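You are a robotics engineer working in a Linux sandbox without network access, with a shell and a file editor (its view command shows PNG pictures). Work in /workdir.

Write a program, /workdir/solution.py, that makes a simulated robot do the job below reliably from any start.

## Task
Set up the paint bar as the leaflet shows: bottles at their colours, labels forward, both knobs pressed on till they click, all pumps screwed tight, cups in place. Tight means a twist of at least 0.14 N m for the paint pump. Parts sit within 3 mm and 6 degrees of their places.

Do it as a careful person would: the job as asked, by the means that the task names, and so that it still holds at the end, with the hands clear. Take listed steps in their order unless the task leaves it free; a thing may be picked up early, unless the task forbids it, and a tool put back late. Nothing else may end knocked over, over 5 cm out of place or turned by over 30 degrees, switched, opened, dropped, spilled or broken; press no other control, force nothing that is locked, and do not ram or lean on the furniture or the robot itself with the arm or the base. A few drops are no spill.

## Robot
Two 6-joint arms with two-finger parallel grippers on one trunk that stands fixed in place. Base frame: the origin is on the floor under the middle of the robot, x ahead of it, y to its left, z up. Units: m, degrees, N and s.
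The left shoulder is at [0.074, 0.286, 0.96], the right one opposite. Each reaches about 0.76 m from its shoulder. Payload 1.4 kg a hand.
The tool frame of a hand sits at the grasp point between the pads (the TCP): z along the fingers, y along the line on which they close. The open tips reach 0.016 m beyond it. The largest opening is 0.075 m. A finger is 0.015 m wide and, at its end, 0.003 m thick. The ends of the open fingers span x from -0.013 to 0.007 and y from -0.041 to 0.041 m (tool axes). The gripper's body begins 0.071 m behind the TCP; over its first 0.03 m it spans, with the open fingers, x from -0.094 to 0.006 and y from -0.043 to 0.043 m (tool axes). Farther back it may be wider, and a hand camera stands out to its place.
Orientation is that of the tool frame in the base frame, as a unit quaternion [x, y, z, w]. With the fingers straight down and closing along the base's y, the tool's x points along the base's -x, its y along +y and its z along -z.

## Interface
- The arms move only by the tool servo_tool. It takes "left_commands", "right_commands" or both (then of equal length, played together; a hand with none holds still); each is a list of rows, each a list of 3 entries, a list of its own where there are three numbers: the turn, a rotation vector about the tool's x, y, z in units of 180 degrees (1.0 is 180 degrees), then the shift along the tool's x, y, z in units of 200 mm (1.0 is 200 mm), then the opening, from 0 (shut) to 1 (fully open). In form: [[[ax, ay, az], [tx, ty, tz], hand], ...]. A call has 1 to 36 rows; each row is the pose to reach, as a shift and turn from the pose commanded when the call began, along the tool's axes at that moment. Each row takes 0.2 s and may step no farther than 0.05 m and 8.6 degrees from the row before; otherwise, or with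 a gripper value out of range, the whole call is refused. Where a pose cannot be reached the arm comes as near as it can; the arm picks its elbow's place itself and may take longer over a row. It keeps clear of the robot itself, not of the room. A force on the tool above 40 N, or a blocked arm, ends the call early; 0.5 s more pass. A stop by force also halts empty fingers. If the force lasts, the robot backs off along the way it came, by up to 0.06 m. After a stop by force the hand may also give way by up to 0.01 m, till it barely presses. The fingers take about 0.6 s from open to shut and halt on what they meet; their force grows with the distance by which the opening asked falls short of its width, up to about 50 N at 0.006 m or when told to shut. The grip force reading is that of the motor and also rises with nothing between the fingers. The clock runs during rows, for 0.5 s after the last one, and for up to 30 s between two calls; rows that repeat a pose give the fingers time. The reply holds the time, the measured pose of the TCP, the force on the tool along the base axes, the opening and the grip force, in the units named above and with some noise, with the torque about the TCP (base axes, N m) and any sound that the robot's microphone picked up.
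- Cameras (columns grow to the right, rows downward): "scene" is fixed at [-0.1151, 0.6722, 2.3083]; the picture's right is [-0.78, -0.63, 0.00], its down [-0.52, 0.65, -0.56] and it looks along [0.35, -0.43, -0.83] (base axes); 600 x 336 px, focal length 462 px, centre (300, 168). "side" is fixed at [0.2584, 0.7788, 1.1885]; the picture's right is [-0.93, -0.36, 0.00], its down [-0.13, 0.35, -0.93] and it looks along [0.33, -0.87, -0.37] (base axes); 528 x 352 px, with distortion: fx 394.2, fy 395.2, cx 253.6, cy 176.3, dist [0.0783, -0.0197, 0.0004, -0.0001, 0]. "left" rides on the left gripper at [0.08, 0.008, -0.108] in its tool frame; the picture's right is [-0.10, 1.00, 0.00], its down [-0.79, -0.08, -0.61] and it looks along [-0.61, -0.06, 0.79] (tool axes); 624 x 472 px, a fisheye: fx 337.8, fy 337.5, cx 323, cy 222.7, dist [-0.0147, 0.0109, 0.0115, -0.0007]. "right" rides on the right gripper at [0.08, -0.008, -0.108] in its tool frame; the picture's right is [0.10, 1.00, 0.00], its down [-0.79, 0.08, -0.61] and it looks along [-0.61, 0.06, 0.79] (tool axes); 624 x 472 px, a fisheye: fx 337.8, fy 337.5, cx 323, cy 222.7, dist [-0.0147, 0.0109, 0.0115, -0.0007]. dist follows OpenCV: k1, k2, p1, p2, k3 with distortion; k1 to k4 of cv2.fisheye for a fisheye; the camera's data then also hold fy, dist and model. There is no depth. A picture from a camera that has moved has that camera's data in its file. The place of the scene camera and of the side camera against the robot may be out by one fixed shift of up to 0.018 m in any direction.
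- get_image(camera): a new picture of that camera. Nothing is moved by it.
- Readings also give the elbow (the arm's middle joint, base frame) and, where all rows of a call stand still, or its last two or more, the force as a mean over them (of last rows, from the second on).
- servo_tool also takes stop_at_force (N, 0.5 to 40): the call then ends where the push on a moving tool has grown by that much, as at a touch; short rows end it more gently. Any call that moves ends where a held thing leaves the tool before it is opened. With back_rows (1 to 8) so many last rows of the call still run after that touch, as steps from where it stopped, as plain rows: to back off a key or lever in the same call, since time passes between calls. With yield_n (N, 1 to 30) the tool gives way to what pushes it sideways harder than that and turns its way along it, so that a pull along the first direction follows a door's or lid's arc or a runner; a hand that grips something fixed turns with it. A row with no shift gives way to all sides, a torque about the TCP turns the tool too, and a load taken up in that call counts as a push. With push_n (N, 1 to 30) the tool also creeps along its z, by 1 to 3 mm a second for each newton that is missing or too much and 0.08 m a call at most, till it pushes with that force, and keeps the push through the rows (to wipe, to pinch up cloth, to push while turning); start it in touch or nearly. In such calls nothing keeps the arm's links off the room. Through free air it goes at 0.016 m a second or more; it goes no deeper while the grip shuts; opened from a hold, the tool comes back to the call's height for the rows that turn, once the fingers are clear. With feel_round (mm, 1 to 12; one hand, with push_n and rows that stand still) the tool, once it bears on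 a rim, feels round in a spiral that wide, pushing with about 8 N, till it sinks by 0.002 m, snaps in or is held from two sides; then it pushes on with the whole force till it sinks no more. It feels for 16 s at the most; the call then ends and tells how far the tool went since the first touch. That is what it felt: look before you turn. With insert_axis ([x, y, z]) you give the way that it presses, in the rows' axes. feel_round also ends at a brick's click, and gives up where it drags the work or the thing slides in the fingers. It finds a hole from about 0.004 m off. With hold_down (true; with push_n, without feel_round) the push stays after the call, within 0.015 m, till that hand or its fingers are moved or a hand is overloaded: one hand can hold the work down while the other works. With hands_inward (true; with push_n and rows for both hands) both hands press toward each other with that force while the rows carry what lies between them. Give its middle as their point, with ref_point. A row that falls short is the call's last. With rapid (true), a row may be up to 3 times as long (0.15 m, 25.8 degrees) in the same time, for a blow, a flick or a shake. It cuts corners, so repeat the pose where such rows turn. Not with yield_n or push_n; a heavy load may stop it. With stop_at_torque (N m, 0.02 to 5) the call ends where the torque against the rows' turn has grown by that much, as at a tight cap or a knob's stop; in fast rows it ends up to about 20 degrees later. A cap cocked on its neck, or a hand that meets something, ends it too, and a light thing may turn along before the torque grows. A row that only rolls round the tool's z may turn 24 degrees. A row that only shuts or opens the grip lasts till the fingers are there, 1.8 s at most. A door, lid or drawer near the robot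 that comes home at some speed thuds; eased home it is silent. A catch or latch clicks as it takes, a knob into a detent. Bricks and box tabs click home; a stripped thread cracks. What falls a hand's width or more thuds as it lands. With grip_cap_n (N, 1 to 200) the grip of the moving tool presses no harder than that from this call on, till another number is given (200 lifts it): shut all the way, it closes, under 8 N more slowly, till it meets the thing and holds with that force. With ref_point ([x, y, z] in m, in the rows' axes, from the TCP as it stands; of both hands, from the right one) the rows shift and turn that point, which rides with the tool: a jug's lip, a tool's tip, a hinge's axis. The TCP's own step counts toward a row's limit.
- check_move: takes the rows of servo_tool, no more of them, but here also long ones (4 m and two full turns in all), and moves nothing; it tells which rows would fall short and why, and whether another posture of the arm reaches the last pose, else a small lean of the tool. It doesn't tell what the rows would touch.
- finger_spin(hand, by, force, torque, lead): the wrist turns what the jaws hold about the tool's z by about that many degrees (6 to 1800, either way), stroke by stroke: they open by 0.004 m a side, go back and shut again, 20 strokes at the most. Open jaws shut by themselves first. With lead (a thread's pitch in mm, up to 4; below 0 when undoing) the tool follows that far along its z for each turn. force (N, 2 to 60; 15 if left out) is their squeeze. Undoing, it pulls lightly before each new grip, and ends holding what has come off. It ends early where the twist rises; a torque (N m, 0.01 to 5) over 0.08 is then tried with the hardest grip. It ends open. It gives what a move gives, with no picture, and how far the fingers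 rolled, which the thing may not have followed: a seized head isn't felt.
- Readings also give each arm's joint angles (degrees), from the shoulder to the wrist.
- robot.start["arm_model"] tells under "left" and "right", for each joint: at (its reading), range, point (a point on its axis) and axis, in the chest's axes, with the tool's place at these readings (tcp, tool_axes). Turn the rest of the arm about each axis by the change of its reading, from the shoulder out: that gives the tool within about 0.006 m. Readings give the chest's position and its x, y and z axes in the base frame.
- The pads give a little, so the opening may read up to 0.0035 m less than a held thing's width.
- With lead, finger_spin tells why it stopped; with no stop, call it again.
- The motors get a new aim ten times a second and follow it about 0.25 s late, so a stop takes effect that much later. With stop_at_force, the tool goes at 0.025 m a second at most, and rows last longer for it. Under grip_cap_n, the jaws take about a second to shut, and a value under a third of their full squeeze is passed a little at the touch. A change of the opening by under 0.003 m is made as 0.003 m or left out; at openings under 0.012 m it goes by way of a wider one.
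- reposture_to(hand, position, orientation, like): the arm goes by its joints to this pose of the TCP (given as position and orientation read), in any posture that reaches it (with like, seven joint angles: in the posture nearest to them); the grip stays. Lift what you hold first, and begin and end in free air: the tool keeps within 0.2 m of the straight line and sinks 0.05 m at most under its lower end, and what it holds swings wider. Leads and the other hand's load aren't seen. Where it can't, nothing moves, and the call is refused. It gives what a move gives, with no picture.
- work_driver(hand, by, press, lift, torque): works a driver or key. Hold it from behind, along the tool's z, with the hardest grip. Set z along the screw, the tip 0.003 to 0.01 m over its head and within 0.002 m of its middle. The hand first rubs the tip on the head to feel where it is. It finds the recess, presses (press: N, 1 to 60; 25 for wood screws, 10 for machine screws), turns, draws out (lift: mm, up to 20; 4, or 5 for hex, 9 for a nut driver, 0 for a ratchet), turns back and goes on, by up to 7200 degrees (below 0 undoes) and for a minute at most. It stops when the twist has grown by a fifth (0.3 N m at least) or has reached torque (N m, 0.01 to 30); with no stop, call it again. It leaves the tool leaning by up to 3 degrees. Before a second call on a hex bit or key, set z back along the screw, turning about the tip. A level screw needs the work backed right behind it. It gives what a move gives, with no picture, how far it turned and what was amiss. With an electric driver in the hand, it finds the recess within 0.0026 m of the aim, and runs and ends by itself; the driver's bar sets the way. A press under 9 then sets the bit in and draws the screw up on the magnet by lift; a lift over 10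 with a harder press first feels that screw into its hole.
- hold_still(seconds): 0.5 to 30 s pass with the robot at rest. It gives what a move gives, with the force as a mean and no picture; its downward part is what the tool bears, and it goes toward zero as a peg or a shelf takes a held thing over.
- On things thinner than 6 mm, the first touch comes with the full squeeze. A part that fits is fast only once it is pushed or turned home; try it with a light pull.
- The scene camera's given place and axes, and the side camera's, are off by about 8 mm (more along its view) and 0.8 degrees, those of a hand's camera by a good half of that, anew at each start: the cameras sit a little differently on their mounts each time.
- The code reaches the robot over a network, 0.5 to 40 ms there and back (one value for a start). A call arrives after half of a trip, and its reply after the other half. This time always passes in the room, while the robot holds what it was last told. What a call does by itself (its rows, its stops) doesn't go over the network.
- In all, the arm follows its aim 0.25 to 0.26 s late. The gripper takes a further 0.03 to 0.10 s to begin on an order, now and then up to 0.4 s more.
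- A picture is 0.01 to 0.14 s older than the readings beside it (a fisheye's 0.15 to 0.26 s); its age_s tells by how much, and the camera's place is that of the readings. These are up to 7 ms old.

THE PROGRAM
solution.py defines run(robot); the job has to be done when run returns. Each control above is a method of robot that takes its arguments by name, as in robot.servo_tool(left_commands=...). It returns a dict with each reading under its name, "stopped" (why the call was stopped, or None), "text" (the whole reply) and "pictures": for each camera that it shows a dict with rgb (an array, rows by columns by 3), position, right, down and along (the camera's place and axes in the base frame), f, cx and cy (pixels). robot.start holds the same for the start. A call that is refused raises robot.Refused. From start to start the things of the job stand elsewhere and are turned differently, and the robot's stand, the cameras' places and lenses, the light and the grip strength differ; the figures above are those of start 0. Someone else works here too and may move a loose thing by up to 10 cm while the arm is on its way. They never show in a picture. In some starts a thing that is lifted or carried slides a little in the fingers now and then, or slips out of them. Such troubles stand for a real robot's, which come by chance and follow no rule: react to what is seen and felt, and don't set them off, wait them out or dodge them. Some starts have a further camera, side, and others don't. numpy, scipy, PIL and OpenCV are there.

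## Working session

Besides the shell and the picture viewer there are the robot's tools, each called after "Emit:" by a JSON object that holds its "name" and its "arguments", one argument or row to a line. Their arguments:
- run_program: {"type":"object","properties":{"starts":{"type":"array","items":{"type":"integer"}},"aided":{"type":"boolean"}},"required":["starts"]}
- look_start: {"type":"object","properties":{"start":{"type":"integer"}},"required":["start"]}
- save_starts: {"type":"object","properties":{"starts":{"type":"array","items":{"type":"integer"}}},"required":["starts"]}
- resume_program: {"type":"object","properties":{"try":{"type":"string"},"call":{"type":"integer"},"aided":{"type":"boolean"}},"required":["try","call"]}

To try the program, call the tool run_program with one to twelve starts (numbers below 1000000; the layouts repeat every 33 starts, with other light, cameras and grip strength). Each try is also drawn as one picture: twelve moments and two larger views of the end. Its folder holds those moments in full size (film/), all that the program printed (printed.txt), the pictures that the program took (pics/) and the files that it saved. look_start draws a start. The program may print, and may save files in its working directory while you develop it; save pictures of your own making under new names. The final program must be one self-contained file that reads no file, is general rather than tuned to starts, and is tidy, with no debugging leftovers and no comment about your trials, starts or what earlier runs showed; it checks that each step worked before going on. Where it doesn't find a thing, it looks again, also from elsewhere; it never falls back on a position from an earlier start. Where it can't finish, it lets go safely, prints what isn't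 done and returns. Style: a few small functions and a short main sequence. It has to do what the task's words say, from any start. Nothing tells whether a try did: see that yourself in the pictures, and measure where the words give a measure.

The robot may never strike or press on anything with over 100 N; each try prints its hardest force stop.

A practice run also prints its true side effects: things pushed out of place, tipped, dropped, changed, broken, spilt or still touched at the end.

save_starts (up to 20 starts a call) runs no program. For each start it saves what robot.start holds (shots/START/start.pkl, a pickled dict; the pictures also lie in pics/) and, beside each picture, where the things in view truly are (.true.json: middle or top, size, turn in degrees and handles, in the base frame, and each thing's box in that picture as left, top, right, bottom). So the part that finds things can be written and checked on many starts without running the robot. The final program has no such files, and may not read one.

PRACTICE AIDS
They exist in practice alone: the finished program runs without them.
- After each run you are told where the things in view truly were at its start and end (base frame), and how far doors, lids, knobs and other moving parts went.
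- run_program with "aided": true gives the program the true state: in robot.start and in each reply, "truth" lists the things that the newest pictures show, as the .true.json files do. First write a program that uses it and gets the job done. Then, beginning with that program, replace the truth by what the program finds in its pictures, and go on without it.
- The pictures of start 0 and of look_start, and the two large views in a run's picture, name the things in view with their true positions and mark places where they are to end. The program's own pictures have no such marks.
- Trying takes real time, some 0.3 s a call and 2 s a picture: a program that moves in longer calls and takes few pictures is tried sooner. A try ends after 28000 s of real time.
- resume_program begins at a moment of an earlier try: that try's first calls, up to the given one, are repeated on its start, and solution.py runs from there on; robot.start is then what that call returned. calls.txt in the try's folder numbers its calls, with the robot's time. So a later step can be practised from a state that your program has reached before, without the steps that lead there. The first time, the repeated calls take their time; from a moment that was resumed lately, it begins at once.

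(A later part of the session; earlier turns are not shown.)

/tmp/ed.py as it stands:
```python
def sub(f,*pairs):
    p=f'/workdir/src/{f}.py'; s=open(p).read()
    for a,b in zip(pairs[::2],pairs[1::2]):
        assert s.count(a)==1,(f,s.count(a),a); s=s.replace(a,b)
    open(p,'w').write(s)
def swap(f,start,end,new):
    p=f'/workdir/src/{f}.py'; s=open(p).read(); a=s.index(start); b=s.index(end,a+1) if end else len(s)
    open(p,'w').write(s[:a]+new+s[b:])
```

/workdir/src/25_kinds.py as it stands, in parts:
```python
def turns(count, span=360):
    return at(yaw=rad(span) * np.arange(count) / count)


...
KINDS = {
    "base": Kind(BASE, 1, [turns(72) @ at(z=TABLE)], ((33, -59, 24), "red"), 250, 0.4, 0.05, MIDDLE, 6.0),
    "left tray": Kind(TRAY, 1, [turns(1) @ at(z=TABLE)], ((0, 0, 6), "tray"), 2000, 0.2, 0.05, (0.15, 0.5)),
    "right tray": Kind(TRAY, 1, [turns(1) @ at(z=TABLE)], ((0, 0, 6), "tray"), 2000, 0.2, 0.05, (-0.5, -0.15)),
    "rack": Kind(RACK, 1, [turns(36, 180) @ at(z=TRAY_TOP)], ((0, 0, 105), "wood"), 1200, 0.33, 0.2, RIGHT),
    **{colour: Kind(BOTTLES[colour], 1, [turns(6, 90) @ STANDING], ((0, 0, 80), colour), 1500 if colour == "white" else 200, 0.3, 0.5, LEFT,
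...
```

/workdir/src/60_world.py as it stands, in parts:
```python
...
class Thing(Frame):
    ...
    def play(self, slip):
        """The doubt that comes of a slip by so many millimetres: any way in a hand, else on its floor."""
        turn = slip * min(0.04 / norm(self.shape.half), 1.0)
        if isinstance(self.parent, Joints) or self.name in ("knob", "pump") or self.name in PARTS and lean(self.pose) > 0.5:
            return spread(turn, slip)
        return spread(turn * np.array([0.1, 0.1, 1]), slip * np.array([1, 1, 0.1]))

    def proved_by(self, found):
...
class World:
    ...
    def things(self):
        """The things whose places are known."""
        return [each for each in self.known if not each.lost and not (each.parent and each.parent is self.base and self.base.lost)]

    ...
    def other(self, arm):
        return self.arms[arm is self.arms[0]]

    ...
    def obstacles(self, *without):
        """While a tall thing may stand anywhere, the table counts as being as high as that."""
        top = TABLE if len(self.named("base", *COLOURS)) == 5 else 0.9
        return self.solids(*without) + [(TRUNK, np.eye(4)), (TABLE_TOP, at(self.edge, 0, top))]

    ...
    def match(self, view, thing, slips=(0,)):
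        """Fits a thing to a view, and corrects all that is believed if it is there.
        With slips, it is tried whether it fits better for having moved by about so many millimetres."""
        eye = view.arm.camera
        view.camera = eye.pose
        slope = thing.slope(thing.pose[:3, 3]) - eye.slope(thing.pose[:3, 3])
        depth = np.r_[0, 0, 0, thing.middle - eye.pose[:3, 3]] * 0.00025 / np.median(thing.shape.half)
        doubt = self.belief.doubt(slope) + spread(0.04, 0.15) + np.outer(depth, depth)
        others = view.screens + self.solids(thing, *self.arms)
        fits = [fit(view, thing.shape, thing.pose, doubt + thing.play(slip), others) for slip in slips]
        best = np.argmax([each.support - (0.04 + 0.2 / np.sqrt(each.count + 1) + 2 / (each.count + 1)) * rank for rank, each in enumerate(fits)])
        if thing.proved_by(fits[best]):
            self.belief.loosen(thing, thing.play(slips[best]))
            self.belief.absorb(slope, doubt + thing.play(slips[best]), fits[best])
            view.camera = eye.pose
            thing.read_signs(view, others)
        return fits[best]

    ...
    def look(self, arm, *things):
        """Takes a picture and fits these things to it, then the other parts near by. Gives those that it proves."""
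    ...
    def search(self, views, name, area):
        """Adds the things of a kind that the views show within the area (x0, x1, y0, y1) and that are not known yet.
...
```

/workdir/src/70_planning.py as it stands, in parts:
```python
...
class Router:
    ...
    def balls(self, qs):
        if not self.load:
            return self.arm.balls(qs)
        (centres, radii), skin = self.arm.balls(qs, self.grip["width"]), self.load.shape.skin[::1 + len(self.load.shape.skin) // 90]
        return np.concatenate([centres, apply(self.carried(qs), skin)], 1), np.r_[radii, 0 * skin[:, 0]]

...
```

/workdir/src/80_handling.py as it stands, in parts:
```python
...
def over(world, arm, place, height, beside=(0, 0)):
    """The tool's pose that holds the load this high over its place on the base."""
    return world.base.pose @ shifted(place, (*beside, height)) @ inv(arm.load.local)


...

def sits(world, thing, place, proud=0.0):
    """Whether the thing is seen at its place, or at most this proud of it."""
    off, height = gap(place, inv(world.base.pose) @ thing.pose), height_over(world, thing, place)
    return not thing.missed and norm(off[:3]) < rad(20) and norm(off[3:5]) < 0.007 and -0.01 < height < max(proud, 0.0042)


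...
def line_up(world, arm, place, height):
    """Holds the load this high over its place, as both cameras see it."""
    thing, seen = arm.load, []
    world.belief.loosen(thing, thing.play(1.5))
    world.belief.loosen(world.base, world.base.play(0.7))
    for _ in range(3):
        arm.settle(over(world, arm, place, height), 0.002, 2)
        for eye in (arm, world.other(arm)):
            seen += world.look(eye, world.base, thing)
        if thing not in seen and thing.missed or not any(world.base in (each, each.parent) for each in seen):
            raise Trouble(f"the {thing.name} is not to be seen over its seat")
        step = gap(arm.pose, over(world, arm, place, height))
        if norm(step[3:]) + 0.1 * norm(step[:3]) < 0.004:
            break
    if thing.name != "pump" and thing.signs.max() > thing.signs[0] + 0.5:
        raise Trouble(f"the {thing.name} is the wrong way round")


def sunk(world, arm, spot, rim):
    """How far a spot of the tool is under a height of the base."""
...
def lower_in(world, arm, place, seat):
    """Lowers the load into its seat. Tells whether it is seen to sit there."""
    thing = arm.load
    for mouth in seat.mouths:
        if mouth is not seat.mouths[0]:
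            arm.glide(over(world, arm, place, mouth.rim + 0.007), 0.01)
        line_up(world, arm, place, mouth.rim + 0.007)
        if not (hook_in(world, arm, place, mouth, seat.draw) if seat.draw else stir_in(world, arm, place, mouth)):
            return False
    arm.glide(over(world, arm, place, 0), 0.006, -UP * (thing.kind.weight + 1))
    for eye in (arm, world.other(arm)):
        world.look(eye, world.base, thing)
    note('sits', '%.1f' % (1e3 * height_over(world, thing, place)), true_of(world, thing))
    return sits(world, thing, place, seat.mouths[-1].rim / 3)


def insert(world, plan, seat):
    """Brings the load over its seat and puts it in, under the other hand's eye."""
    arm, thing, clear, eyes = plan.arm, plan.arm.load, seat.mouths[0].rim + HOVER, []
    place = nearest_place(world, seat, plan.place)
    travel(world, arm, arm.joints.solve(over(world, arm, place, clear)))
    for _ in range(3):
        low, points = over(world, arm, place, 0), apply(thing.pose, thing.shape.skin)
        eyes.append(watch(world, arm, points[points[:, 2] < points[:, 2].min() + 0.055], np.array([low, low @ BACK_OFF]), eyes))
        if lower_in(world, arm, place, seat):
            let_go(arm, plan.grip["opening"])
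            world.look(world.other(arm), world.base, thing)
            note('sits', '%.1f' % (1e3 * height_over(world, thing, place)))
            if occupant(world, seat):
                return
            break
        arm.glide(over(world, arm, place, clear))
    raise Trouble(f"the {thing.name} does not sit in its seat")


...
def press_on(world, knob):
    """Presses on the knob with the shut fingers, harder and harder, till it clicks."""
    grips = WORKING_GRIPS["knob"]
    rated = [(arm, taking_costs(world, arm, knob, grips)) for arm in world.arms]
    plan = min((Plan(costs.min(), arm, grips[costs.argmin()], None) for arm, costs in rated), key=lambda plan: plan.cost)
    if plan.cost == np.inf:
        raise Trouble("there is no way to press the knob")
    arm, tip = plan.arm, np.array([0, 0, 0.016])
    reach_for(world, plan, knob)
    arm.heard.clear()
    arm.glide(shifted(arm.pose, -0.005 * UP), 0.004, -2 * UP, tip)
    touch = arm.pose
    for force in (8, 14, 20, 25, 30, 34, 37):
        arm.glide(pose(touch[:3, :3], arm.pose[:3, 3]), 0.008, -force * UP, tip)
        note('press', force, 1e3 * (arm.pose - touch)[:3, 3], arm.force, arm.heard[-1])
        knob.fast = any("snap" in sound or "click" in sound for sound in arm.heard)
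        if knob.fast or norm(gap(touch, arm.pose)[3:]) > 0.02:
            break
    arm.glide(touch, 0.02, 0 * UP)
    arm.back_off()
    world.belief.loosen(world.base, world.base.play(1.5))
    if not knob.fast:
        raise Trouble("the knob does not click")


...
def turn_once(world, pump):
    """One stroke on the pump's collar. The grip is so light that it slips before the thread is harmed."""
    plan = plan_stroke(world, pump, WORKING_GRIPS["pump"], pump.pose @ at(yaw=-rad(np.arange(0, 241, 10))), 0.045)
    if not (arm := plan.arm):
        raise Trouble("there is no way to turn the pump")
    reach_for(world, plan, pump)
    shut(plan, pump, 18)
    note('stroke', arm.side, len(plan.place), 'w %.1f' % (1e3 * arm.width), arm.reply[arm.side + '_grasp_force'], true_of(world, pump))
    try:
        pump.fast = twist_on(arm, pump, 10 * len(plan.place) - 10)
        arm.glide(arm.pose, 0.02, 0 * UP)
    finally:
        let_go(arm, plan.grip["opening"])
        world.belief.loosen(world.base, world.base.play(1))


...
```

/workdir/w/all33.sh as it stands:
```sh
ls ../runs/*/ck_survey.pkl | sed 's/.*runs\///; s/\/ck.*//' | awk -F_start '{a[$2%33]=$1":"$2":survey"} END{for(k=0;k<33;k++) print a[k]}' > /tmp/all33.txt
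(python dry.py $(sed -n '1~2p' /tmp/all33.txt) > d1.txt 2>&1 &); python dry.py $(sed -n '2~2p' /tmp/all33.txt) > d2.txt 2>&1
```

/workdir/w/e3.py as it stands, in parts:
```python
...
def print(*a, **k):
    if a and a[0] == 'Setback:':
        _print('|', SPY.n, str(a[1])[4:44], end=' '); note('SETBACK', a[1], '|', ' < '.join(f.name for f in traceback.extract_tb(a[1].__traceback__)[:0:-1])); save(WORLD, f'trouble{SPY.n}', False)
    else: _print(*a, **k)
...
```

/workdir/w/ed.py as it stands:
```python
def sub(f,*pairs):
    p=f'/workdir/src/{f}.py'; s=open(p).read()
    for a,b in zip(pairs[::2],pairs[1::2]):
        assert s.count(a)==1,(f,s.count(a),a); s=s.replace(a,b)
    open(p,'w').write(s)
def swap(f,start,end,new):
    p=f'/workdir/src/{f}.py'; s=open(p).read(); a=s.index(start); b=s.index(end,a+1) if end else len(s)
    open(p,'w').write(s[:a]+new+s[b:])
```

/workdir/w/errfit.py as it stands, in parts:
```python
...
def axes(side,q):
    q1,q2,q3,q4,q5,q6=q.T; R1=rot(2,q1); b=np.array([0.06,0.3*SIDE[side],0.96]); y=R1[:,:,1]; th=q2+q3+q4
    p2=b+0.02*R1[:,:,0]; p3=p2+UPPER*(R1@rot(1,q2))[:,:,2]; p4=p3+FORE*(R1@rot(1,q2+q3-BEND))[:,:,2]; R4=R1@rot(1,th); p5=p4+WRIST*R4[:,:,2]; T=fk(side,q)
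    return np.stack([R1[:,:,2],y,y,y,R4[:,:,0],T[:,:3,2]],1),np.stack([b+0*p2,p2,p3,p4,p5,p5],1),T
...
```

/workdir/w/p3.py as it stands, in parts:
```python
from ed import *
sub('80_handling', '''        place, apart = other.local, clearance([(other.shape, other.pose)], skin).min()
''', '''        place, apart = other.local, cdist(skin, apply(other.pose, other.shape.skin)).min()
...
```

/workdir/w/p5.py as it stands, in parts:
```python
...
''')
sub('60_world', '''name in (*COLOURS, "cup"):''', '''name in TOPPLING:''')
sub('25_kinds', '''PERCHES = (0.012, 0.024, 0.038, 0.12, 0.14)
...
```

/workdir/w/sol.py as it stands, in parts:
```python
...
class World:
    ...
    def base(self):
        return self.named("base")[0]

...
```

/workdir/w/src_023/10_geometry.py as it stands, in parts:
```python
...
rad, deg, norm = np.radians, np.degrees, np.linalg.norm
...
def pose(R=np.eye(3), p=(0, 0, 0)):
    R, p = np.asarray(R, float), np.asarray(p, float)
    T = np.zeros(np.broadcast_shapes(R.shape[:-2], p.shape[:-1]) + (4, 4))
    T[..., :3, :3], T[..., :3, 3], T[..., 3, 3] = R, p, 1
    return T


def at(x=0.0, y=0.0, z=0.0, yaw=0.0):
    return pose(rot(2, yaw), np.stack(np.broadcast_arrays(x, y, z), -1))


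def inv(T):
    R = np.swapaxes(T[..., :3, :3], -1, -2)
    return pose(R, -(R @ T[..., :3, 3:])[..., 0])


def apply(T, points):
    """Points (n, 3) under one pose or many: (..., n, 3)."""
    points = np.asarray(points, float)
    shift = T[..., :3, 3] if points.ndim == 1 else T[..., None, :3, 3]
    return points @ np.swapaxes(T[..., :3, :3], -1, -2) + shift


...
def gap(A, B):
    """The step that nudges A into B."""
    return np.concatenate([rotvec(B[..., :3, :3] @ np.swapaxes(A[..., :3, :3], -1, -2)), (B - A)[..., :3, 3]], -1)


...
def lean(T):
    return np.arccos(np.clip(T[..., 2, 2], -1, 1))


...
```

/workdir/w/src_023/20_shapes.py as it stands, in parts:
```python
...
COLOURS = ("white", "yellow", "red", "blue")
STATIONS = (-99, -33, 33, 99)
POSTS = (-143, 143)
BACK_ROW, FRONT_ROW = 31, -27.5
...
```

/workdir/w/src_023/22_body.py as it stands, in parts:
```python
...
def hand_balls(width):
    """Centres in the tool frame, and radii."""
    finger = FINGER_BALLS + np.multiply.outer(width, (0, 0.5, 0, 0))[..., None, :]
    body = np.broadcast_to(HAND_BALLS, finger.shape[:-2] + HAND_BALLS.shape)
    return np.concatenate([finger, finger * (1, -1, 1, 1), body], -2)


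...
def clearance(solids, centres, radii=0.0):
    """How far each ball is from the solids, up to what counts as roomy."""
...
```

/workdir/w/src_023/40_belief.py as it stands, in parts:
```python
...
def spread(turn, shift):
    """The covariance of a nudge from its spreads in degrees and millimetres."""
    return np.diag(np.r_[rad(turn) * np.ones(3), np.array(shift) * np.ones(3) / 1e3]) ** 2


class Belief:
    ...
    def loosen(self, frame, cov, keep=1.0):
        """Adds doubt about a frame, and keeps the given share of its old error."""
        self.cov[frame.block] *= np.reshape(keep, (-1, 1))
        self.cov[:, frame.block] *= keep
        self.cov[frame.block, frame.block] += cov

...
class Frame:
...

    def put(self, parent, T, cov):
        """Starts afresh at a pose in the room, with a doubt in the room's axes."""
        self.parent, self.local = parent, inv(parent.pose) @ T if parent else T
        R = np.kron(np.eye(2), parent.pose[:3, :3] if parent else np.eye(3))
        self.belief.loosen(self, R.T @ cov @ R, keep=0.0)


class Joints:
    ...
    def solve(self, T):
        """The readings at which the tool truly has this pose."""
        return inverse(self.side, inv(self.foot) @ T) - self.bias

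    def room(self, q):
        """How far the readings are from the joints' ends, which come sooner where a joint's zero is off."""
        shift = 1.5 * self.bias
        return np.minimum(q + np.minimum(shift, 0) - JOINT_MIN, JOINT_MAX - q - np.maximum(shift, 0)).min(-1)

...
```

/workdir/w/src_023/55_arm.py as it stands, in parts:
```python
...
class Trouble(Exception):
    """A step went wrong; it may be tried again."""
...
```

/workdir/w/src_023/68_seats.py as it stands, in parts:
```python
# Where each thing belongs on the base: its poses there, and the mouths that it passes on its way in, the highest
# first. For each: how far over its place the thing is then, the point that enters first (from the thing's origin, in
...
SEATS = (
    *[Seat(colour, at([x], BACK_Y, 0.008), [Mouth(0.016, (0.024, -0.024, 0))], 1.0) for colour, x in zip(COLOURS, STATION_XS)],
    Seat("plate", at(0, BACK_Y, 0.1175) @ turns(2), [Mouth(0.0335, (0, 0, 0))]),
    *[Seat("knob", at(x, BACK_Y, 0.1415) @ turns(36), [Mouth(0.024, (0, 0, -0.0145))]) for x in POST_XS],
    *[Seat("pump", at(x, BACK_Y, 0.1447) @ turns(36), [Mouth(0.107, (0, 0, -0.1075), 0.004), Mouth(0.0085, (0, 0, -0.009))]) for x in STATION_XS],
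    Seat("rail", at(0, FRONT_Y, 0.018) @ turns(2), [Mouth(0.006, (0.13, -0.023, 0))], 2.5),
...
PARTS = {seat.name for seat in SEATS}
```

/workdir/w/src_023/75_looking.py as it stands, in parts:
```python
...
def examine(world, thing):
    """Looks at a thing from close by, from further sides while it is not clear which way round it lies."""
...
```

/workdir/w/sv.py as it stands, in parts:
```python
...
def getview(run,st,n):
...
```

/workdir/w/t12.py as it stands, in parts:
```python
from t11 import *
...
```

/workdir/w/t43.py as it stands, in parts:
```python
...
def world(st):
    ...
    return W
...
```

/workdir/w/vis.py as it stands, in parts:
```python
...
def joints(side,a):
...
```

View /workdir/w/a.png

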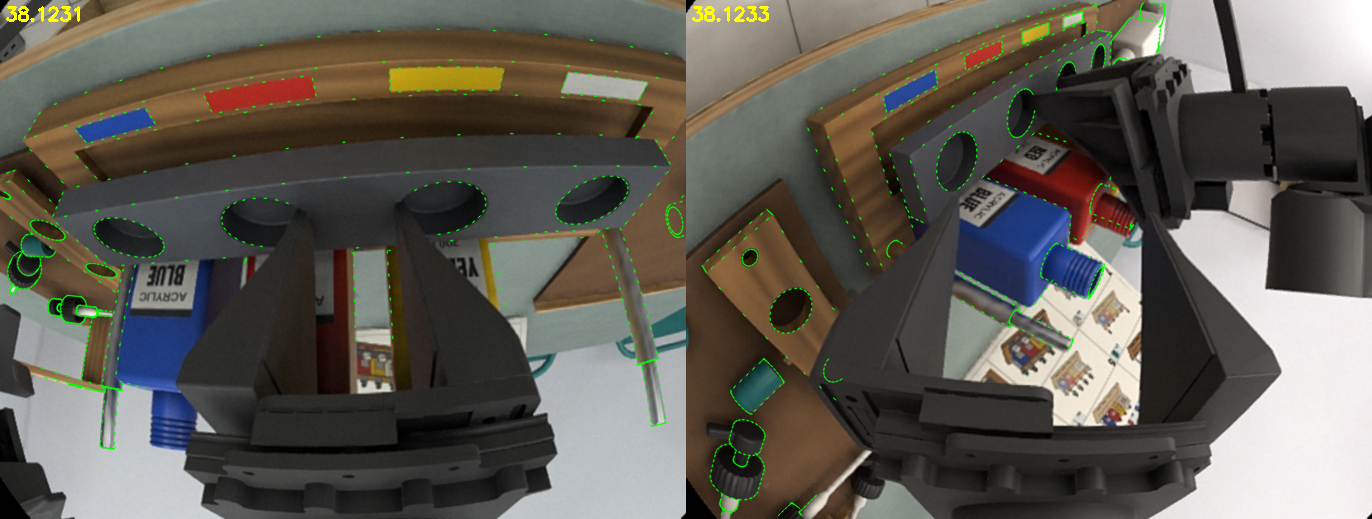

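```bash
cd /workdir/w; cat > t87.py <<'E'
from sv import *
import glob,re,collections
C=collections.defaultdict(list)
for f in sorted(glob.glob('/workdir/runs/02[2-3]_start*/log.txt')):
    run,st=re.search(r'(\d+)_start(\d+)',f).groups(); name=None; looks=[]
    for l in open(f,errors='ignore'):
        if l.startswith('#  take'): name=l.split()[2]; side=l.split()[3][0]; looks=[]; fresh=True
        elif l.startswith('#  look') and name and l.split()[3]==side: looks.append(int(l.split()[2]))
        elif l.startswith(('#  dip','#  hook')) and fresh:
            fresh=False; v=getview(run,st,looks[-1]); B=[T for n,T in v.things if n=='base'][0]
            k=min((k for k,(n,T) in enumerate(v.things) if n==name),key=lambda k:norm(apply(v.things[k][1],KINDS[name].shape.centre)-v.tool[:3,3])); T=v.things[k][1]
            P=min((B@p for s in SEATS if s.name==name for p in s.poses),key=lambda P:norm(gap(P,T)[3:5])*50+norm(gap(P,T)[:3]))
            tool=P@inv(T)@v.tool; b=hand_balls(v.width); S=[(KINDS[n].shape,X) for j,(n,X) in enumerate(v.things) if j!=k]
            C['bottle' if name in COLOURS else name].append((round(1e3*float(clearance(S,apply(tool,b[:,:3]),b[:,3]).min()),1),f'{run[1:]}:{st}'))
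for k,v in C.items(): print(k,len(v),sorted(v)[:7])
E
python t87.py; cat d1.txt d2.txt | wc -l
```

```text
bottle 72 [(7.0, '23:53'), (9.5, '23:45'), (10.1, '22:42'), (10.6, '22:42'), (12.3, '23:45'), (13.3, '22:54'), (14.1, '23:38')]
plate 13 [(3.7, '22:59'), (3.7, '22:62'), (4.0, '23:45'), (4.2, '22:63'), (4.3, '22:33'), (4.4, '22:61'), (4.4, '23:36')]
knob 26 [(3.7, '22:32'), (3.7, '22:59'), (3.8, '23:36'), (3.9, '22:59'), (4.0, '22:33'), (4.1, '22:32'), (4.1, '22:61')]
pump 51 [(-0.9, '22:33'), (-0.6, '23:6'), (-0.2, '23:35'), (1.2, '22:62'), (1.9, '23:45'), (3.1, '22:59'), (3.3, '22:63')]
rail 19 [(-14.5, '23:38'), (0.8, '22:32'), (0.9, '23:53'), (1.5, '22:61'), (1.6, '22:62'), (1.7, '23:38'), (2.1, '23:36')]
cup 65 [(3.4, '23:38'), (7.3, '23:45'), (7.6, '22:54'), (7.8, '23:64'), (7.9, '23:36'), (8.1, '23:35'), (8.3, '22:61')]
2
```

```bash
cd /workdir/w; grep -n "loosen" ../src/*.py | cut -c8-170; cat > p6.py <<'E'
from ed import *
sub('40_belief', '''    def put(self, parent, T, cov):
        """Starts afresh at a pose in the room, with a doubt in the room's axes."""
        self.parent, self.local = parent, inv(parent.pose) @ T if parent else T
        R = np.kron(np.eye(2), parent.pose[:3, :3] if parent else np.eye(3))
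        self.belief.loosen(self, R.T @ cov @ R, keep=0.0)
''', '''    def loosen(self, cov, keep=1.0):
        """Adds doubt that is given in the room's axes."""
        R = np.kron(np.eye(2), self.parent.pose[:3, :3] if self.parent else np.eye(3))
        self.belief.loosen(self, R.T @ cov @ R, keep)

    def put(self, parent, T, cov):
        """Starts afresh at a pose in the room."""
        self.parent, self.local = parent, inv(parent.pose) @ T if parent else T
        self.loosen(cov, keep=0.0)
''')
sub('60_world', '''        turn = slip * min(0.04 / norm(self.shape.half), 1.0)
        if isinstance(self.parent, Joints) or self.name in ("knob", "pump") or self.name in PARTS and lean(self.pose) > 0.5:
            return spread(turn, slip)
        return spread(turn * np.array([0.1, 0.1, 1]), slip * np.array([1, 1, 0.1]))
''', '''        half, axes = self.shape.half, np.kron(np.eye(2), self.pose[:3, :3])
        if isinstance(self.parent, Joints) or self.name in ("knob", "pump") or self.name in PARTS and lean(self.pose) > 0.5:
            return axes @ spread(slip * np.minimum(0.04 / np.sqrt(half @ half - half ** 2), 1), slip) @ axes.T
        return spread(slip * min(0.04 / norm(half), 1) * np.array([0.1, 0.1, 1]), slip * np.array([1, 1, 0.1]))
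''', '''            self.belief.loosen(thing, thing.play(slips[best]))
''', '''            thing.loosen(thing.play(slips[best]))
''')
sub('80_handling', '''    world.belief.loosen(thing, thing.play(1.5))
    world.belief.loosen(world.base, world.base.play(0.7))
''', '''    thing.loosen(thing.play(1.5))
    world.base.loosen(world.base.play(0.7))
''', '''    world.belief.loosen(world.base, world.base.play(1.5))
''', '''    world.base.loosen(world.base.play(1.5))
''', '''        world.belief.loosen(world.base, world.base.play(1))
''', '''        world.base.loosen(world.base.play(1))
''', '''        raise Trouble(f"the {thing.name} is the wrong way round")
''', '''        raise Trouble(f"the {thing.name} is the wrong way round")
    if clearance(world.obstacles(thing, *world.arms), *arm.balls(arm.joints.solve(over(world, arm, place, 0)))).min() < -0.0035:
        raise Trouble(f"the {thing.name} has slid too far in the fingers")
''', '''seat.mouths[-1].rim / 3)''', '''seat.proud)''',
'''def sits(world, thing, place, proud=0.0):''', '''def sits(world, thing, place, proud=0.0042):''',
'''-0.01 < height < max(proud, 0.0042)''', '''-0.01 < height < proud''',
'''            world.look(world.other(arm), world.base, thing)
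''', '''            world.look(world.other(arm), world.base, thing)
            if thing.name in COLOURS and (len(thing.doubtful_faces) or thing.signs.argmax()):
                examine(world, thing)
''')
swap('68_seats', '# Where each', 'PARTS =', '''# Where each thing belongs on the base: its poses there, the mouths that it passes on its way in, the highest first,
# and how far over its place it may be let go. A square thing is hooked in by a corner, and drawn aside with a force (N).
# A mouth tells how far over its place the thing is there, the point that enters first (from the thing's origin, in the
# base's axes), and the play.
Seat = namedtuple("Seat", "name poses mouths proud draw", defaults=[0.0042, 0.0])
Mouth = namedtuple("Mouth", "rim foot play", defaults=[0.0015])
STATION_XS, POST_XS, BACK_Y, FRONT_Y = (np.array(mm) / 1e3 for mm in (STATIONS, POSTS, BACK_ROW, FRONT_ROW))
SEATS = (
    *[Seat(colour, at([x], BACK_Y, 0.008), [Mouth(0.016, (0.024, -0.024, 0))], 0.0053, 1.0) for colour, x in zip(COLOURS, STATION_XS)],
    Seat("plate", at(0, BACK_Y, 0.1175) @ turns(2), [Mouth(0.0335, (0, 0, 0))], 0.011),
    *[Seat("knob", at(x, BACK_Y, 0.1415) @ turns(36), [Mouth(0.024, (0, 0, -0.0145))], 0.008) for x in POST_XS],
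    *[Seat("pump", at(x, BACK_Y, 0.1447) @ turns(36), [Mouth(0.107, (0, 0, -0.1075), 0.004), Mouth(0.0085, (0, 0, -0.009))]) for x in STATION_XS],
    Seat("rail", at(0, FRONT_Y, 0.018) @ turns(2), [Mouth(0.006, (0.13, -0.023, 0))], draw=2.5),
    *[Seat("cup", at(x, FRONT_Y, 0.023) @ turns(12), [Mouth(0.011, (0, 0, 0))], 0.009) for x in STATION_XS[::-1]],
)
''')
E
python p6.py; cat d1.txt d2.txt | cut -c1-600
```

```text
40_belief.py:18:        self.loosen(frame, cov)
40_belief.py:20:    def loosen(self, frame, cov, keep=1.0):
40_belief.py:63:        self.belief.loosen(self, R.T @ cov @ R, keep=0.0)
40_belief.py:112:        self.belief.loosen(self, np.diag((1 - shares ** 2) * self.SLACK ** 2), shares)
60_world.py:114:            self.belief.loosen(thing, thing.play(slips[best]))
80_handling.py:224:    world.belief.loosen(thing, thing.play(1.5))
80_handling.py:225:    world.belief.loosen(world.base, world.base.play(0.7))
80_handling.py:354:    world.belief.loosen(world.base, world.base.play(1.5))
80_handling.py:393:        world.belief.loosen(world.base, world.base.play(1))
022:33:survey ba:r2.1/t29/w16 wh:l2.8/t60/w22 ye:l1.4/t30/w22 re:l4.7/t74/w22 bl:l1.9/t45/w22 pl:r2.2/t10/w42 kn:r2.4/t37/w18 kn:l0.9/t15/w0 kn:r5.5/t18/w18 kn:r3.3/t30/w18 kn:r0.8/t10/w0 pu:r1.9/t40/w33 (l140) (l150) (l150) (r140) (r140) pu:r2.9/t29/w12 pu:r2.9/t20/w33 (r150) (r200) (r160) (r200) pu:r3.7/t33/w12 pu:r3.5/t22/w33 (r150) (r200) (r160) (r200) pu:r4.5/t51/w18 pu:r2.6/t40/w33 (r220) (r220) (r180) (r200) ra:l2.9/t44/w32 cu:l2.5/t46/w38 cu:l2.1/t45/w38 cu:l2.1/t30/w38 cu:l2.1/t30/w38 | sim 1383 s, 680 calls, cpu 69
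018:1:survey ra:l1.3/t2/w46 ba:r1.7/t29/w16 wh:l1.6/t30/w22 ye:l1.4/t30/w22 re:l1.5/t29/w22 bl:l1.8/t45/w22 pl:r2.2/t9/w42 kn:r2.1/t41/w18 kn:l0.8/t15/w0 kn:r3.5/t10/w18 kn:r0.8/t15/w0 pu:r2.4/t19/w33 (l220) (l220) (l150) (l220) pu:r3.3/t11/w18 pu:r2.4/t10/w33 (l150) (r140) (r140) (l130) (l150) pu:r2.7/t9/w33 (r160) (r200) (r160) (r200) pu:r5.3/t27/w33 (r210) (r200) (r160) (r200) ra:l3.3/t29/w6 cu:l2.2/t46/w38 cu:l2.2/t30/w38 cu:l2.2/t30/w38 cu:l2.4/t14/w38 | sim 1318 s, 657 calls, cpu 60
```

```bash
cd /workdir/w; pkill -f dry.py; sleep 1; nohup bash all33.sh >/dev/null 2>&1 & sleep 575; cat /workdir/w/d1.txt /workdir/w/d2.txt | wc -l
```

```text
15
```

```bash
cd /workdir/w; for i in $(seq 57); do pgrep -f dry.py >/dev/null || break; sleep 10; done; cat > dsum.py <<'E'
import re,collections
for l in sorted(open('d1.txt').readlines()+open('d2.txt').readlines(),key=lambda l:int(l.split(':')[1])%33 if l[0]=='0' else 99):
    toks=re.findall(r'(\w\w):([lr])([\d.]+)/t(\d+)/w(\d+)',l); n=collections.Counter(t[0] for t in toks)
    base=dict(ba=1,wh=1,ye=1,re=1,bl=1,pl=1,kn=4,pu=4,ra=1,cu=4)
    print(l.split()[0][:-7],'extra',' '.join(f'{k}+{n[k]-v}' for k,v in base.items() if n[k]!=v),'| hard',' '.join('%s%s/w%s'%(t[0],t[2],t[4]) for t in toks if float(t[2])>6),'|',' '.join(re.findall(r'[A-Z][A-Z ]{8,}',l)))
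E
python dsum.py
```

```text
022:33 extra kn+1 pu+3 | hard  | 
018:1 extra pu+1 ra+1 | hard  | 
023:35 extra kn+1 pu+3 | hard  | 
023:36 extra wh+1 re+1 pu+3 ra+1 | hard pu8.5/w21 | 
018:4 extra re+1 pu+2 | hard  | NO PUMP IS TO BE SEEN 
023:38 extra wh+1 re+1 bl+1 kn+1 pu+1 | hard kn11.4/w18 | 
023:6 extra pu+2 | hard  | 
023:40 extra wh+1 kn+1 pu+2 | hard kn6.1/w18 | 
018:8 extra pu+2 ra+1 | hard  | 
022:42 extra kn+2 pu+4 ra+1 | hard kn6.3/w18 | 
018:10 extra wh+1 pu+3 | hard pu6.5/w33 | 
020:11 extra kn+2 pu+2 | hard  | 
023:45 extra pu+4 | hard  | 
020:13 extra kn+1 pu+3 cu+-1 | hard pu7.7/w21 | NO CUP IS TO BE SEEN 
020:14 extra kn+2 pu+2 | hard  | 
020:15 extra kn+1 pu+3 | hard pu6.1/w10 | 
023:49 extra pu+2 | hard  | 
020:17 extra pu+-1 | hard  | NO PUMP IS TO BE SEEN 
023:51 extra pu+3 | hard pu7.0/w6 | 
020:19 extra kn+1 pu+5 ra+1 | hard  | 
023:53 extra pu+2 | hard  | 
022:54 extra pu+1 | hard ba35.4/w16 | 
021:22 extra pu+3 | hard pu6.3/w6 | 
021:23 extra pu+1 | hard pu7.5/w6 | NO PUMP IS TO BE SEEN 
021:24 extra pu+2 | hard kn12.2/w18 | 
021:25 extra kn+1 | hard  | 
022:59 extra kn+1 pu+2 | hard  | NO PUMP IS TO BE SEEN 
021:27 extra re+1 kn+2 pu+3 | hard  | 
022:61 extra wh+1 kn+3 pu+2 ra+1 | hard pu7.4/w10 | 
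```

```bash
cd /workdir; ls; wc -l src/*; cat w/build.py; df -h . | tail -1; cd w; python dsum.py 2>&1 | tail -40
```

```text
pics
runs
shots
solution.py
src
start0
w
    13 src/00_head.py
   151 src/10_geometry.py
    39 src/15_paints.py
   164 src/20_shapes.py
    82 src/22_body.py
    35 src/25_kinds.py
   144 src/30_views.py
   120 src/40_belief.py
   126 src/50_finding.py
   189 src/55_arm.py
   288 src/60_world.py
    74 src/65_grips.py
    18 src/68_seats.py
   270 src/70_planning.py
   117 src/75_looking.py
   476 src/80_handling.py
    81 src/90_main.py
  2387 total
import glob
def source(upto='99'): return ''.join(open(f).read() for f in sorted(glob.glob('/workdir/src/*.py')) if f.split('/')[-1][:2]<=upto)
if __name__=='__main__':
    import sys
    s=source()
    if sys.argv[1]!='final': s='''__name__ = 'sol'
import sys
class _M:
    def __getattr__(s, n):
        if n not in globals(): raise AttributeError(n)
        return globals()[n]
sys.modules['sol'] = _M()
'''+s+open('/workdir/w/h.py').read()+open(sys.argv[1]).read()
    compile(s,'solution.py','exec'); open('/workdir/solution.py','w').write(s)
/dev/vda        252G   21G   61G  26% /
022:33 extra kn+1 pu+3 | hard  | 
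018:1 extra pu+1 ra+1 | hard  | 
023:35 extra kn+1 pu+3 | hard  | 
023:36 extra wh+1 re+1 pu+3 ra+1 | hard pu8.5/w21 | 
018:4 extra re+1 pu+2 | hard  | NO PUMP IS TO BE SEEN 
023:38 extra wh+1 re+1 bl+1 kn+1 pu+1 | hard kn11.4/w18 | 
023:6 extra pu+2 | hard  | 
023:40 extra wh+1 kn+1 pu+2 | hard kn6.1/w18 | 
018:8 extra pu+2 ra+1 | hard  | 
022:42 extra kn+2 pu+4 ra+1 | hard kn6.3/w18 | 
018:10 extra wh+1 pu+3 | hard pu6.5/w33 | 
020:11 extra kn+2 pu+2 | hard  | 
023:45 extra pu+4 | hard  | 
020:13 extra kn+1 pu+3 cu+-1 | hard pu7.7/w21 | NO CUP IS TO BE SEEN 
020:14 extra kn+2 pu+2 | hard  | 
020:15 extra kn+1 pu+3 | hard pu6.1/w10 | 
023:49 extra pu+2 | hard  | 
020:17 extra pu+-1 | hard  | NO PUMP IS TO BE SEEN 
023:51 extra pu+3 | hard pu7.0/w6 | 
020:19 extra kn+1 pu+5 ra+1 | hard  | 
023:53 extra pu+2 | hard  | 
022:54 extra pu+1 | hard ba35.4/w16 | 
021:22 extra pu+3 | hard pu6.3/w6 | 
021:23 extra pu+1 | hard pu7.5/w6 | NO PUMP IS TO BE SEEN 
021:24 extra pu+2 | hard kn12.2/w18 | 
021:25 extra kn+1 | hard  | 
022:59 extra kn+1 pu+2 | hard  | NO PUMP IS TO BE SEEN 
021:27 extra re+1 kn+2 pu+3 | hard  | 
022:61 extra wh+1 kn+3 pu+2 ra+1 | hard pu7.4/w10 | 
022:62 extra bl+1 pu+4 | hard  | 
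022:63 extra wh+1 re+1 pu+2 | hard  | 
023:64 extra re+1 kn+1 pu+1 | hard pu6.9/w6 | 
022:32 extra kn+1 pu+1 | hard  | NO PUMP IS TO BE SEEN 
```

```bash
cd /workdir; cat w/e3.py; echo ------; cat w/e4.py; echo -----; cat src/90_main.py
```

```text
_take = take
def take(world, plan, thing, *h):
    note('take', thing.name, plan.arm.side, 'cost %.1f tilt %.0f w %.0f' % (plan.cost, deg(np.arccos(-(thing.pose @ plan.grip['pose'])[2, 2])), 1e3 * plan.grip['width']), 'signs', thing.signs[:4]); _take(world, plan, thing, *h); note('width %.1f' % (1e3 * plan.arm.width), true_of(world, thing))
_print = print
def print(*a, **k):
    if a and a[0] == 'Setback:':
        _print('|', SPY.n, str(a[1])[4:44], end=' '); note('SETBACK', a[1], '|', ' < '.join(f.name for f in traceback.extract_tb(a[1].__traceback__)[:0:-1])); save(WORLD, f'trouble{SPY.n}', False)
    else: _print(*a, **k)
_survey = survey
def survey(world):
    _survey(world); m = [(n, k.number - len(world.named(n))) for n, k in KINDS.items() if len(world.named(n)) < k.number]; note('missing', m)
    if m: print('missing', m, end=' ')
def run(robot):
    global WORLD
    WORLD = world = begin(robot); ok = True
    if not world.things:
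        ok = persist(world, survey); save(world, 'survey')
    for k, seat in enumerate(SEATS):
        if is_done(world, seat): continue
        if not ok or not (ok := persist(world, install, seat)): break
        note('done', true_of(world, occupant(world, seat))); save(world, f'{seat.name}{k}')
    persist(world, free_hands); save(world, 'end')
    print('\nundone', [seat.name for seat in SEATS if not is_done(world, seat)], 'cpu %.0f' % time.process_time())
------
exec(open('/workdir/w/e3.py').read())
# forced drops: while carrying to a seat, the fingers let go for a moment
_rng = np.random.default_rng(START)
DROPS = {int(k): float(_rng.uniform(0.25, 1.0)) for k in (_rng.integers(0, 4), _rng.choice([4, 5, 6, 7, 8, 9, 10]), _rng.choice([4, 5, 7, 11, 11, 11]), _rng.integers(12, 16))}
if START % 2: DROPS.pop(sorted(DROPS)[int(_rng.integers(len(DROPS)))])
ARMED = {}
_insert, _play = insert, Arm.play
def insert(world, plan, seat):
    k = [s is seat for s in SEATS].index(True)
    if k in DROPS: ARMED['t'] = SPY.t + 4.2 * DROPS.pop(k)
    try: _insert(world, plan, seat)
    finally: ARMED.clear()
def _p(self, orders, **o):
    if not (self.load and ARMED and not o and (SPY.t + 0.2 * len(orders) + 0.5 > ARMED['t'] or CTX.get('push') is not None)): return _play(self, orders, **o)
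    k = int(np.clip((ARMED.pop('t') - SPY.t) / 0.2, 0, max(len(orders) - 3, 0))); orders = np.array([*orders, orders[-1], orders[-1]])[:k + 3]
    steps = inv(forward(self.side, self.order)) @ forward(self.side, orders)
    rows = [[(rotvec(s) / np.pi).tolist(), (s[:3, 3] / 0.2).tolist(), 0.0 if i < k else min((self.width + 0.014) / WIDEST, 1)] for i, s in enumerate(steps)]
    self.read(self.robot.servo_tool(**{self.side + '_commands': rows})); self.order = orders[-1]
    self.opening = min((self.width + 0.002) / WIDEST, 1) * WIDEST; _play(self, [self.order] * 2); self.opening = 0.0; _play(self, [self.order]); _play(self, [self.order] * 3)
    _print('\nDROP', self.load.name, SPY.n, np.round(1e3 * apply(inv(WORLD.base.pose), self.load.middle)).tolist(), 'w %.0f' % (1e3 * self.width), end=' '); note('DROP', self.load.name)
    raise Trouble('forced drop')
Arm.play = _p
def run(robot):
    global WORLD
    WORLD = world = begin(robot); failed = []
    if robot.start.get('t', 0) > 1: DROPS.clear()
    if not world.things:
        persist(world, survey); save(world, 'survey')
    for k, seat in enumerate(SEATS):
        if is_done(world, seat) or len(failed) > 1 or 4 <= k <= 10 and failed or k > 11 and 11 in failed: continue
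        if not persist(world, install, seat):
            failed.append(k); _print('\nFAILED', k, end=' '); continue
        note('done', true_of(world, occupant(world, seat))); save(world, f'{seat.name}{k}', False)
    persist(world, free_hands); save(world, 'end')
    print('\nundone', [seat.name for seat in SEATS if not is_done(world, seat)], 'cpu %.0f' % time.process_time())
-----
# ---------------------------------------------------------------- when something has gone wrong

def draw_clear(world, arm):
    """Raises the load straight up till it is free of the other things."""
    thing = arm.load
    raised = shifted(thing.pose, np.outer(np.arange(0, 0.13, 0.01), UP))
    free = clearance(world.solids(thing, *world.arms), apply(raised, thing.shape.skin)).min(1) > 0.005
    arm.glide(raised[free.argmax()] @ inv(thing.local), 0.01)


def seek_dropped(world, arm):
    """Looks whether what has left the hand is still there, or has dropped into the seat under it."""
    thing = arm.load
    let_go(arm, WIDEST / 2)
    for place in (world.base.pose @ nearest_place(world, seat, thing.pose) for seat in SEATS if seat.name == thing.name):
        if norm((place - thing.pose)[:2, 3]) < 0.012:
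            thing.put(None, place, thing.play(2))
    thing.lost = thing not in world.look(arm, thing)


def check_load(world, arm):
    """Where the load is not seen where it is thought to be, it is sought where it was gripped."""
    thing = arm.load
    if thing not in world.look(arm, thing) and world.setbacks > 1:
        thing.put(arm.joints, arm.pose @ inv(arm.hold["pose"]), thing.play(4))
        thing.trust(0.1)
        world.look(arm, thing)
    draw_clear(world, arm)


def take_stock(world):
    """Gets the hands clear, and looks the table over anew."""
    for arm in world.arms:
        if arm.load and arm.width < 0.002:
            seek_dropped(world, arm)
        elif arm.load:
            check_load(world, arm)
        elif clearance(world.obstacles(arm), *arm.balls()).min() < 0.003:
            arm.back_off()
    survey(world)


def persist(world, step, *arguments):
    """Does a step. After a setback it takes stock and tries again. Tells whether it was done."""
    world.tried = []
    for world.setbacks in range(9):
        try:
            if world.setbacks:
                take_stock(world)
            step(world, *arguments)
            return True
        except Trouble as trouble:
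            print("Setback:", trouble)
    return False


# ---------------------------------------------------------------- the job

def is_done(world, seat):
    thing = occupant(world, seat)
    return bool(thing) and (thing.fast or seat.name not in FASTEN)


def install(world, seat):
    if not any(thing.parent is world.base for thing in world.things):
        place_base(world)
    if not occupant(world, seat):
        insert(world, fetch(world, seat), seat)
    if not is_done(world, seat):
        FASTEN[seat.name](world, occupant(world, seat))


def run(robot):
    world = World(robot)
    if persist(world, survey):
        for seat in SEATS:
            if not persist(world, install, seat):
                break
    persist(world, free_hands)
    undone = [seat.name for seat in SEATS if not is_done(world, seat)]
    print("Not done: " + ", ".join(undone) if undone else "The paint bar is set up.")
```

```bash
cd /workdir; pkill -f dry.py; cp -r src w/src_024; python w/build.py w/e4.py; cat w/resume.txt; wc -l solution.py; cat w/h.py | head -120
```

```text
4 /workdir/runs/018_start4/ck_trouble864.pkl
2498 solution.py


# ---- dev harness
import os, pickle, time, sys, traceback
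np.set_printoptions(suppress=True, linewidth=170, precision=1)
for _v in list(globals().values()):
    if isinstance(_v, type) and _v.__module__ == '<run_path>': _v.__module__ = 'sol'
START = int(os.getcwd().split('start')[-1].split('_')[0])
class Spy:
    def __init__(s, robot, n=0): s.r, s.start, s.n, s.t, s.truth, s.f = robot, robot.start, n, robot.start.get('t', 0), robot.start.get('truth', []), open('log.txt', 'w')
    def __getattr__(s, name):
        if name == 'Refused': return s.r.Refused
        def call(**k):
            r = getattr(s.r, name)(**k); s.n += 1; s.t = r.get('t', s.t); s.last = r
            if r.get('truth'): s.truth = r['truth']
            side = 'left' if 'left_commands' in k or k.get('hand') == 'left' else 'right'
            if name == 'servo_tool': FR.append((side, k[side + '_commands'], read_tool(r, side), r.get('stopped'), r[side + '_contact_force'], r[side + '_ft_torque'], dict(CTX)))
            if name == 'get_image': s.f.write(f"{s.n} pic {k['camera']}\n")
            else:
                extra = ' '.join(l for l in r['text'].split('\n') if l and not l.startswith(('left', 'right', 'chest', 't:', 'truth', '{', ' ', 'stopped')))[:400]
                s.f.write(f"{s.n} t={s.t:.1f} {name[:6]} {side[0]} rows={len(k.get(side + '_commands', []))} {({a: b for a, b in k.items() if 'commands' not in a}) or ''} p={1e3 * np.array(r[side + '_position'])} F={r[side + '_contact_force']} M={r[side + '_ft_torque']} w={1e3 * r[side + '_width']:.1f} {(r.get('stopped') or '')[:70]} {extra}\n")
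            s.f.flush(); return r
        return call
def say(*a):
    print(*a); SPY.f.write('## ' + ' '.join(map(str, a)) + '\n')
def note(*a): SPY.f.write('#  ' + ' '.join(map(str, a)) + '\n')
def save(world, tag, loud=True):
    for a in world.arms: a.robot = None
    pickle.dump((world, SPY.n), open(f'ck_{tag}.pkl', 'wb'))
    for a in world.arms: a.robot = SPY
    pickle.dump(FR, open('fr.pkl', 'wb')); note(f'[{tag}] call {SPY.n} t={SPY.t:.0f} cpu={time.process_time():.0f}')
    if loud: print(f'{tag[:2]}{SPY.n}', end=' ')
def begin(robot):
    """A fresh world, or the one saved at the moment that is resumed (named in /workdir/w/resume.txt)."""
    global SPY
    if robot.start.get('t', 0) < 1:
        SPY = Spy(robot); FR.append({s: read_tool(robot.start, s) for s in SIDES}); return World(SPY)
    class U(pickle.Unpickler):
        def find_class(s, m, n): return globals()[n] if n in globals() and not m.startswith(('numpy', 'scipy')) else super().find_class(m, n)
    world, n = U(open(dict(l.split() for l in open('/workdir/w/resume.txt'))[str(START)], 'rb')).load(); SPY = Spy(robot, n)
    world.tried = []; [setattr(a, "stops", np.zeros((0, 6))) for a in world.arms]
    for a in world.arms: a.robot = SPY
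    for t in world.known: t.kind = KINDS[t.name]; t.shape = t.kind.shape
    return world
def true_of(world, thing):
    """The truth entry nearest to a thing, and the belief's error against the base (mm, base axes)."""
    B = [t for t in SPY.truth if 'base' in t['name']]
    m = [t for t in SPY.truth if thing.name in t['name'] and (thing.name != 'cup' or 'rail' not in t['name'])]
    if not B or not m: return None
    TB = at(*B[0]['centre'][:2], B[0]['foot_top_z'][0], rad(B[0]['yaw'])); mine = apply(inv(world.base.pose), thing.middle)
    t = min(m, key=lambda t: norm(apply(inv(TB), np.array(t['centre'])) - mine)); c = apply(inv(TB), np.array(t['centre']))
    return f"{thing.name} true {1e3 * c} yaw {wrap(t['yaw'] - B[0]['yaw'], 360):.0f} tilt {t['tilt']} z {t['foot_top_z']} | mine {1e3 * mine} yaw {deg(heading(inv(world.base.pose) @ thing.pose)):.1f} tilt {deg(lean(thing.pose)):.1f}"
_match, _look, FOUND = World.match, World.look, []
def _m(self, view, thing, slips=(0,)):
    global VIEW; VIEW = view; before = thing.pose; f = _match(self, view, thing, slips); FOUND.append((thing, f, before)); return f
def _l(self, arm, *things):
    FOUND.clear(); state = pickle.dumps([(t.name, t.pose, self.belief.doubt(t.slope(t.pose[:3, 3]) - arm.camera.slope(t.pose[:3, 3]))) for t in self.things]); r = _look(self, arm, *things); v = VIEW
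    pickle.dump((v.rgb, v.free, v.dist, v.focal, v.middle, v.table, v.camera, [(t.name, t.pose) for t in self.things], state, [(b.centres, b.radii) for b, _ in v.screens], arm.pose, arm.width), open(f'v_{SPY.n}.pkl', 'wb'))
    note('look', SPY.n, arm.side[0], ' '.join('%s %.2f/%d%s(%.0f)' % (t.name[:3], f.support, f.count, '' if t.proved_by(f) else '!', 1e3 * norm(gap(b, f.pose)[3:])) for t, f, b in FOUND if f.count and (t in things or t.missed or t.parent)))
    return r
World.match, World.look = _m, _l
_follow, FR, CTX = Arm.follow, [], {}
def _f(self, path, pace=0.04, push=None, spot=None):
    CTX.update(load=self.load and (self.load.name, self.load.local), push=push, aim=path[-1]); n = SPY.n
    try: _follow(self, path, pace, push, spot)
    finally:
        CTX.clear(); g = gap(forward(self.side, path[-1]), forward(self.side, self.joints.q))
        if SPY.n > n: SPY.f.seek(SPY.f.tell() - 1); SPY.f.write(f" err={1e3 * g[3:]} {deg(norm(g[:3])):.1f} {'' if push is None else 'P%s' % push}\n")
Arm.follow = _f
```

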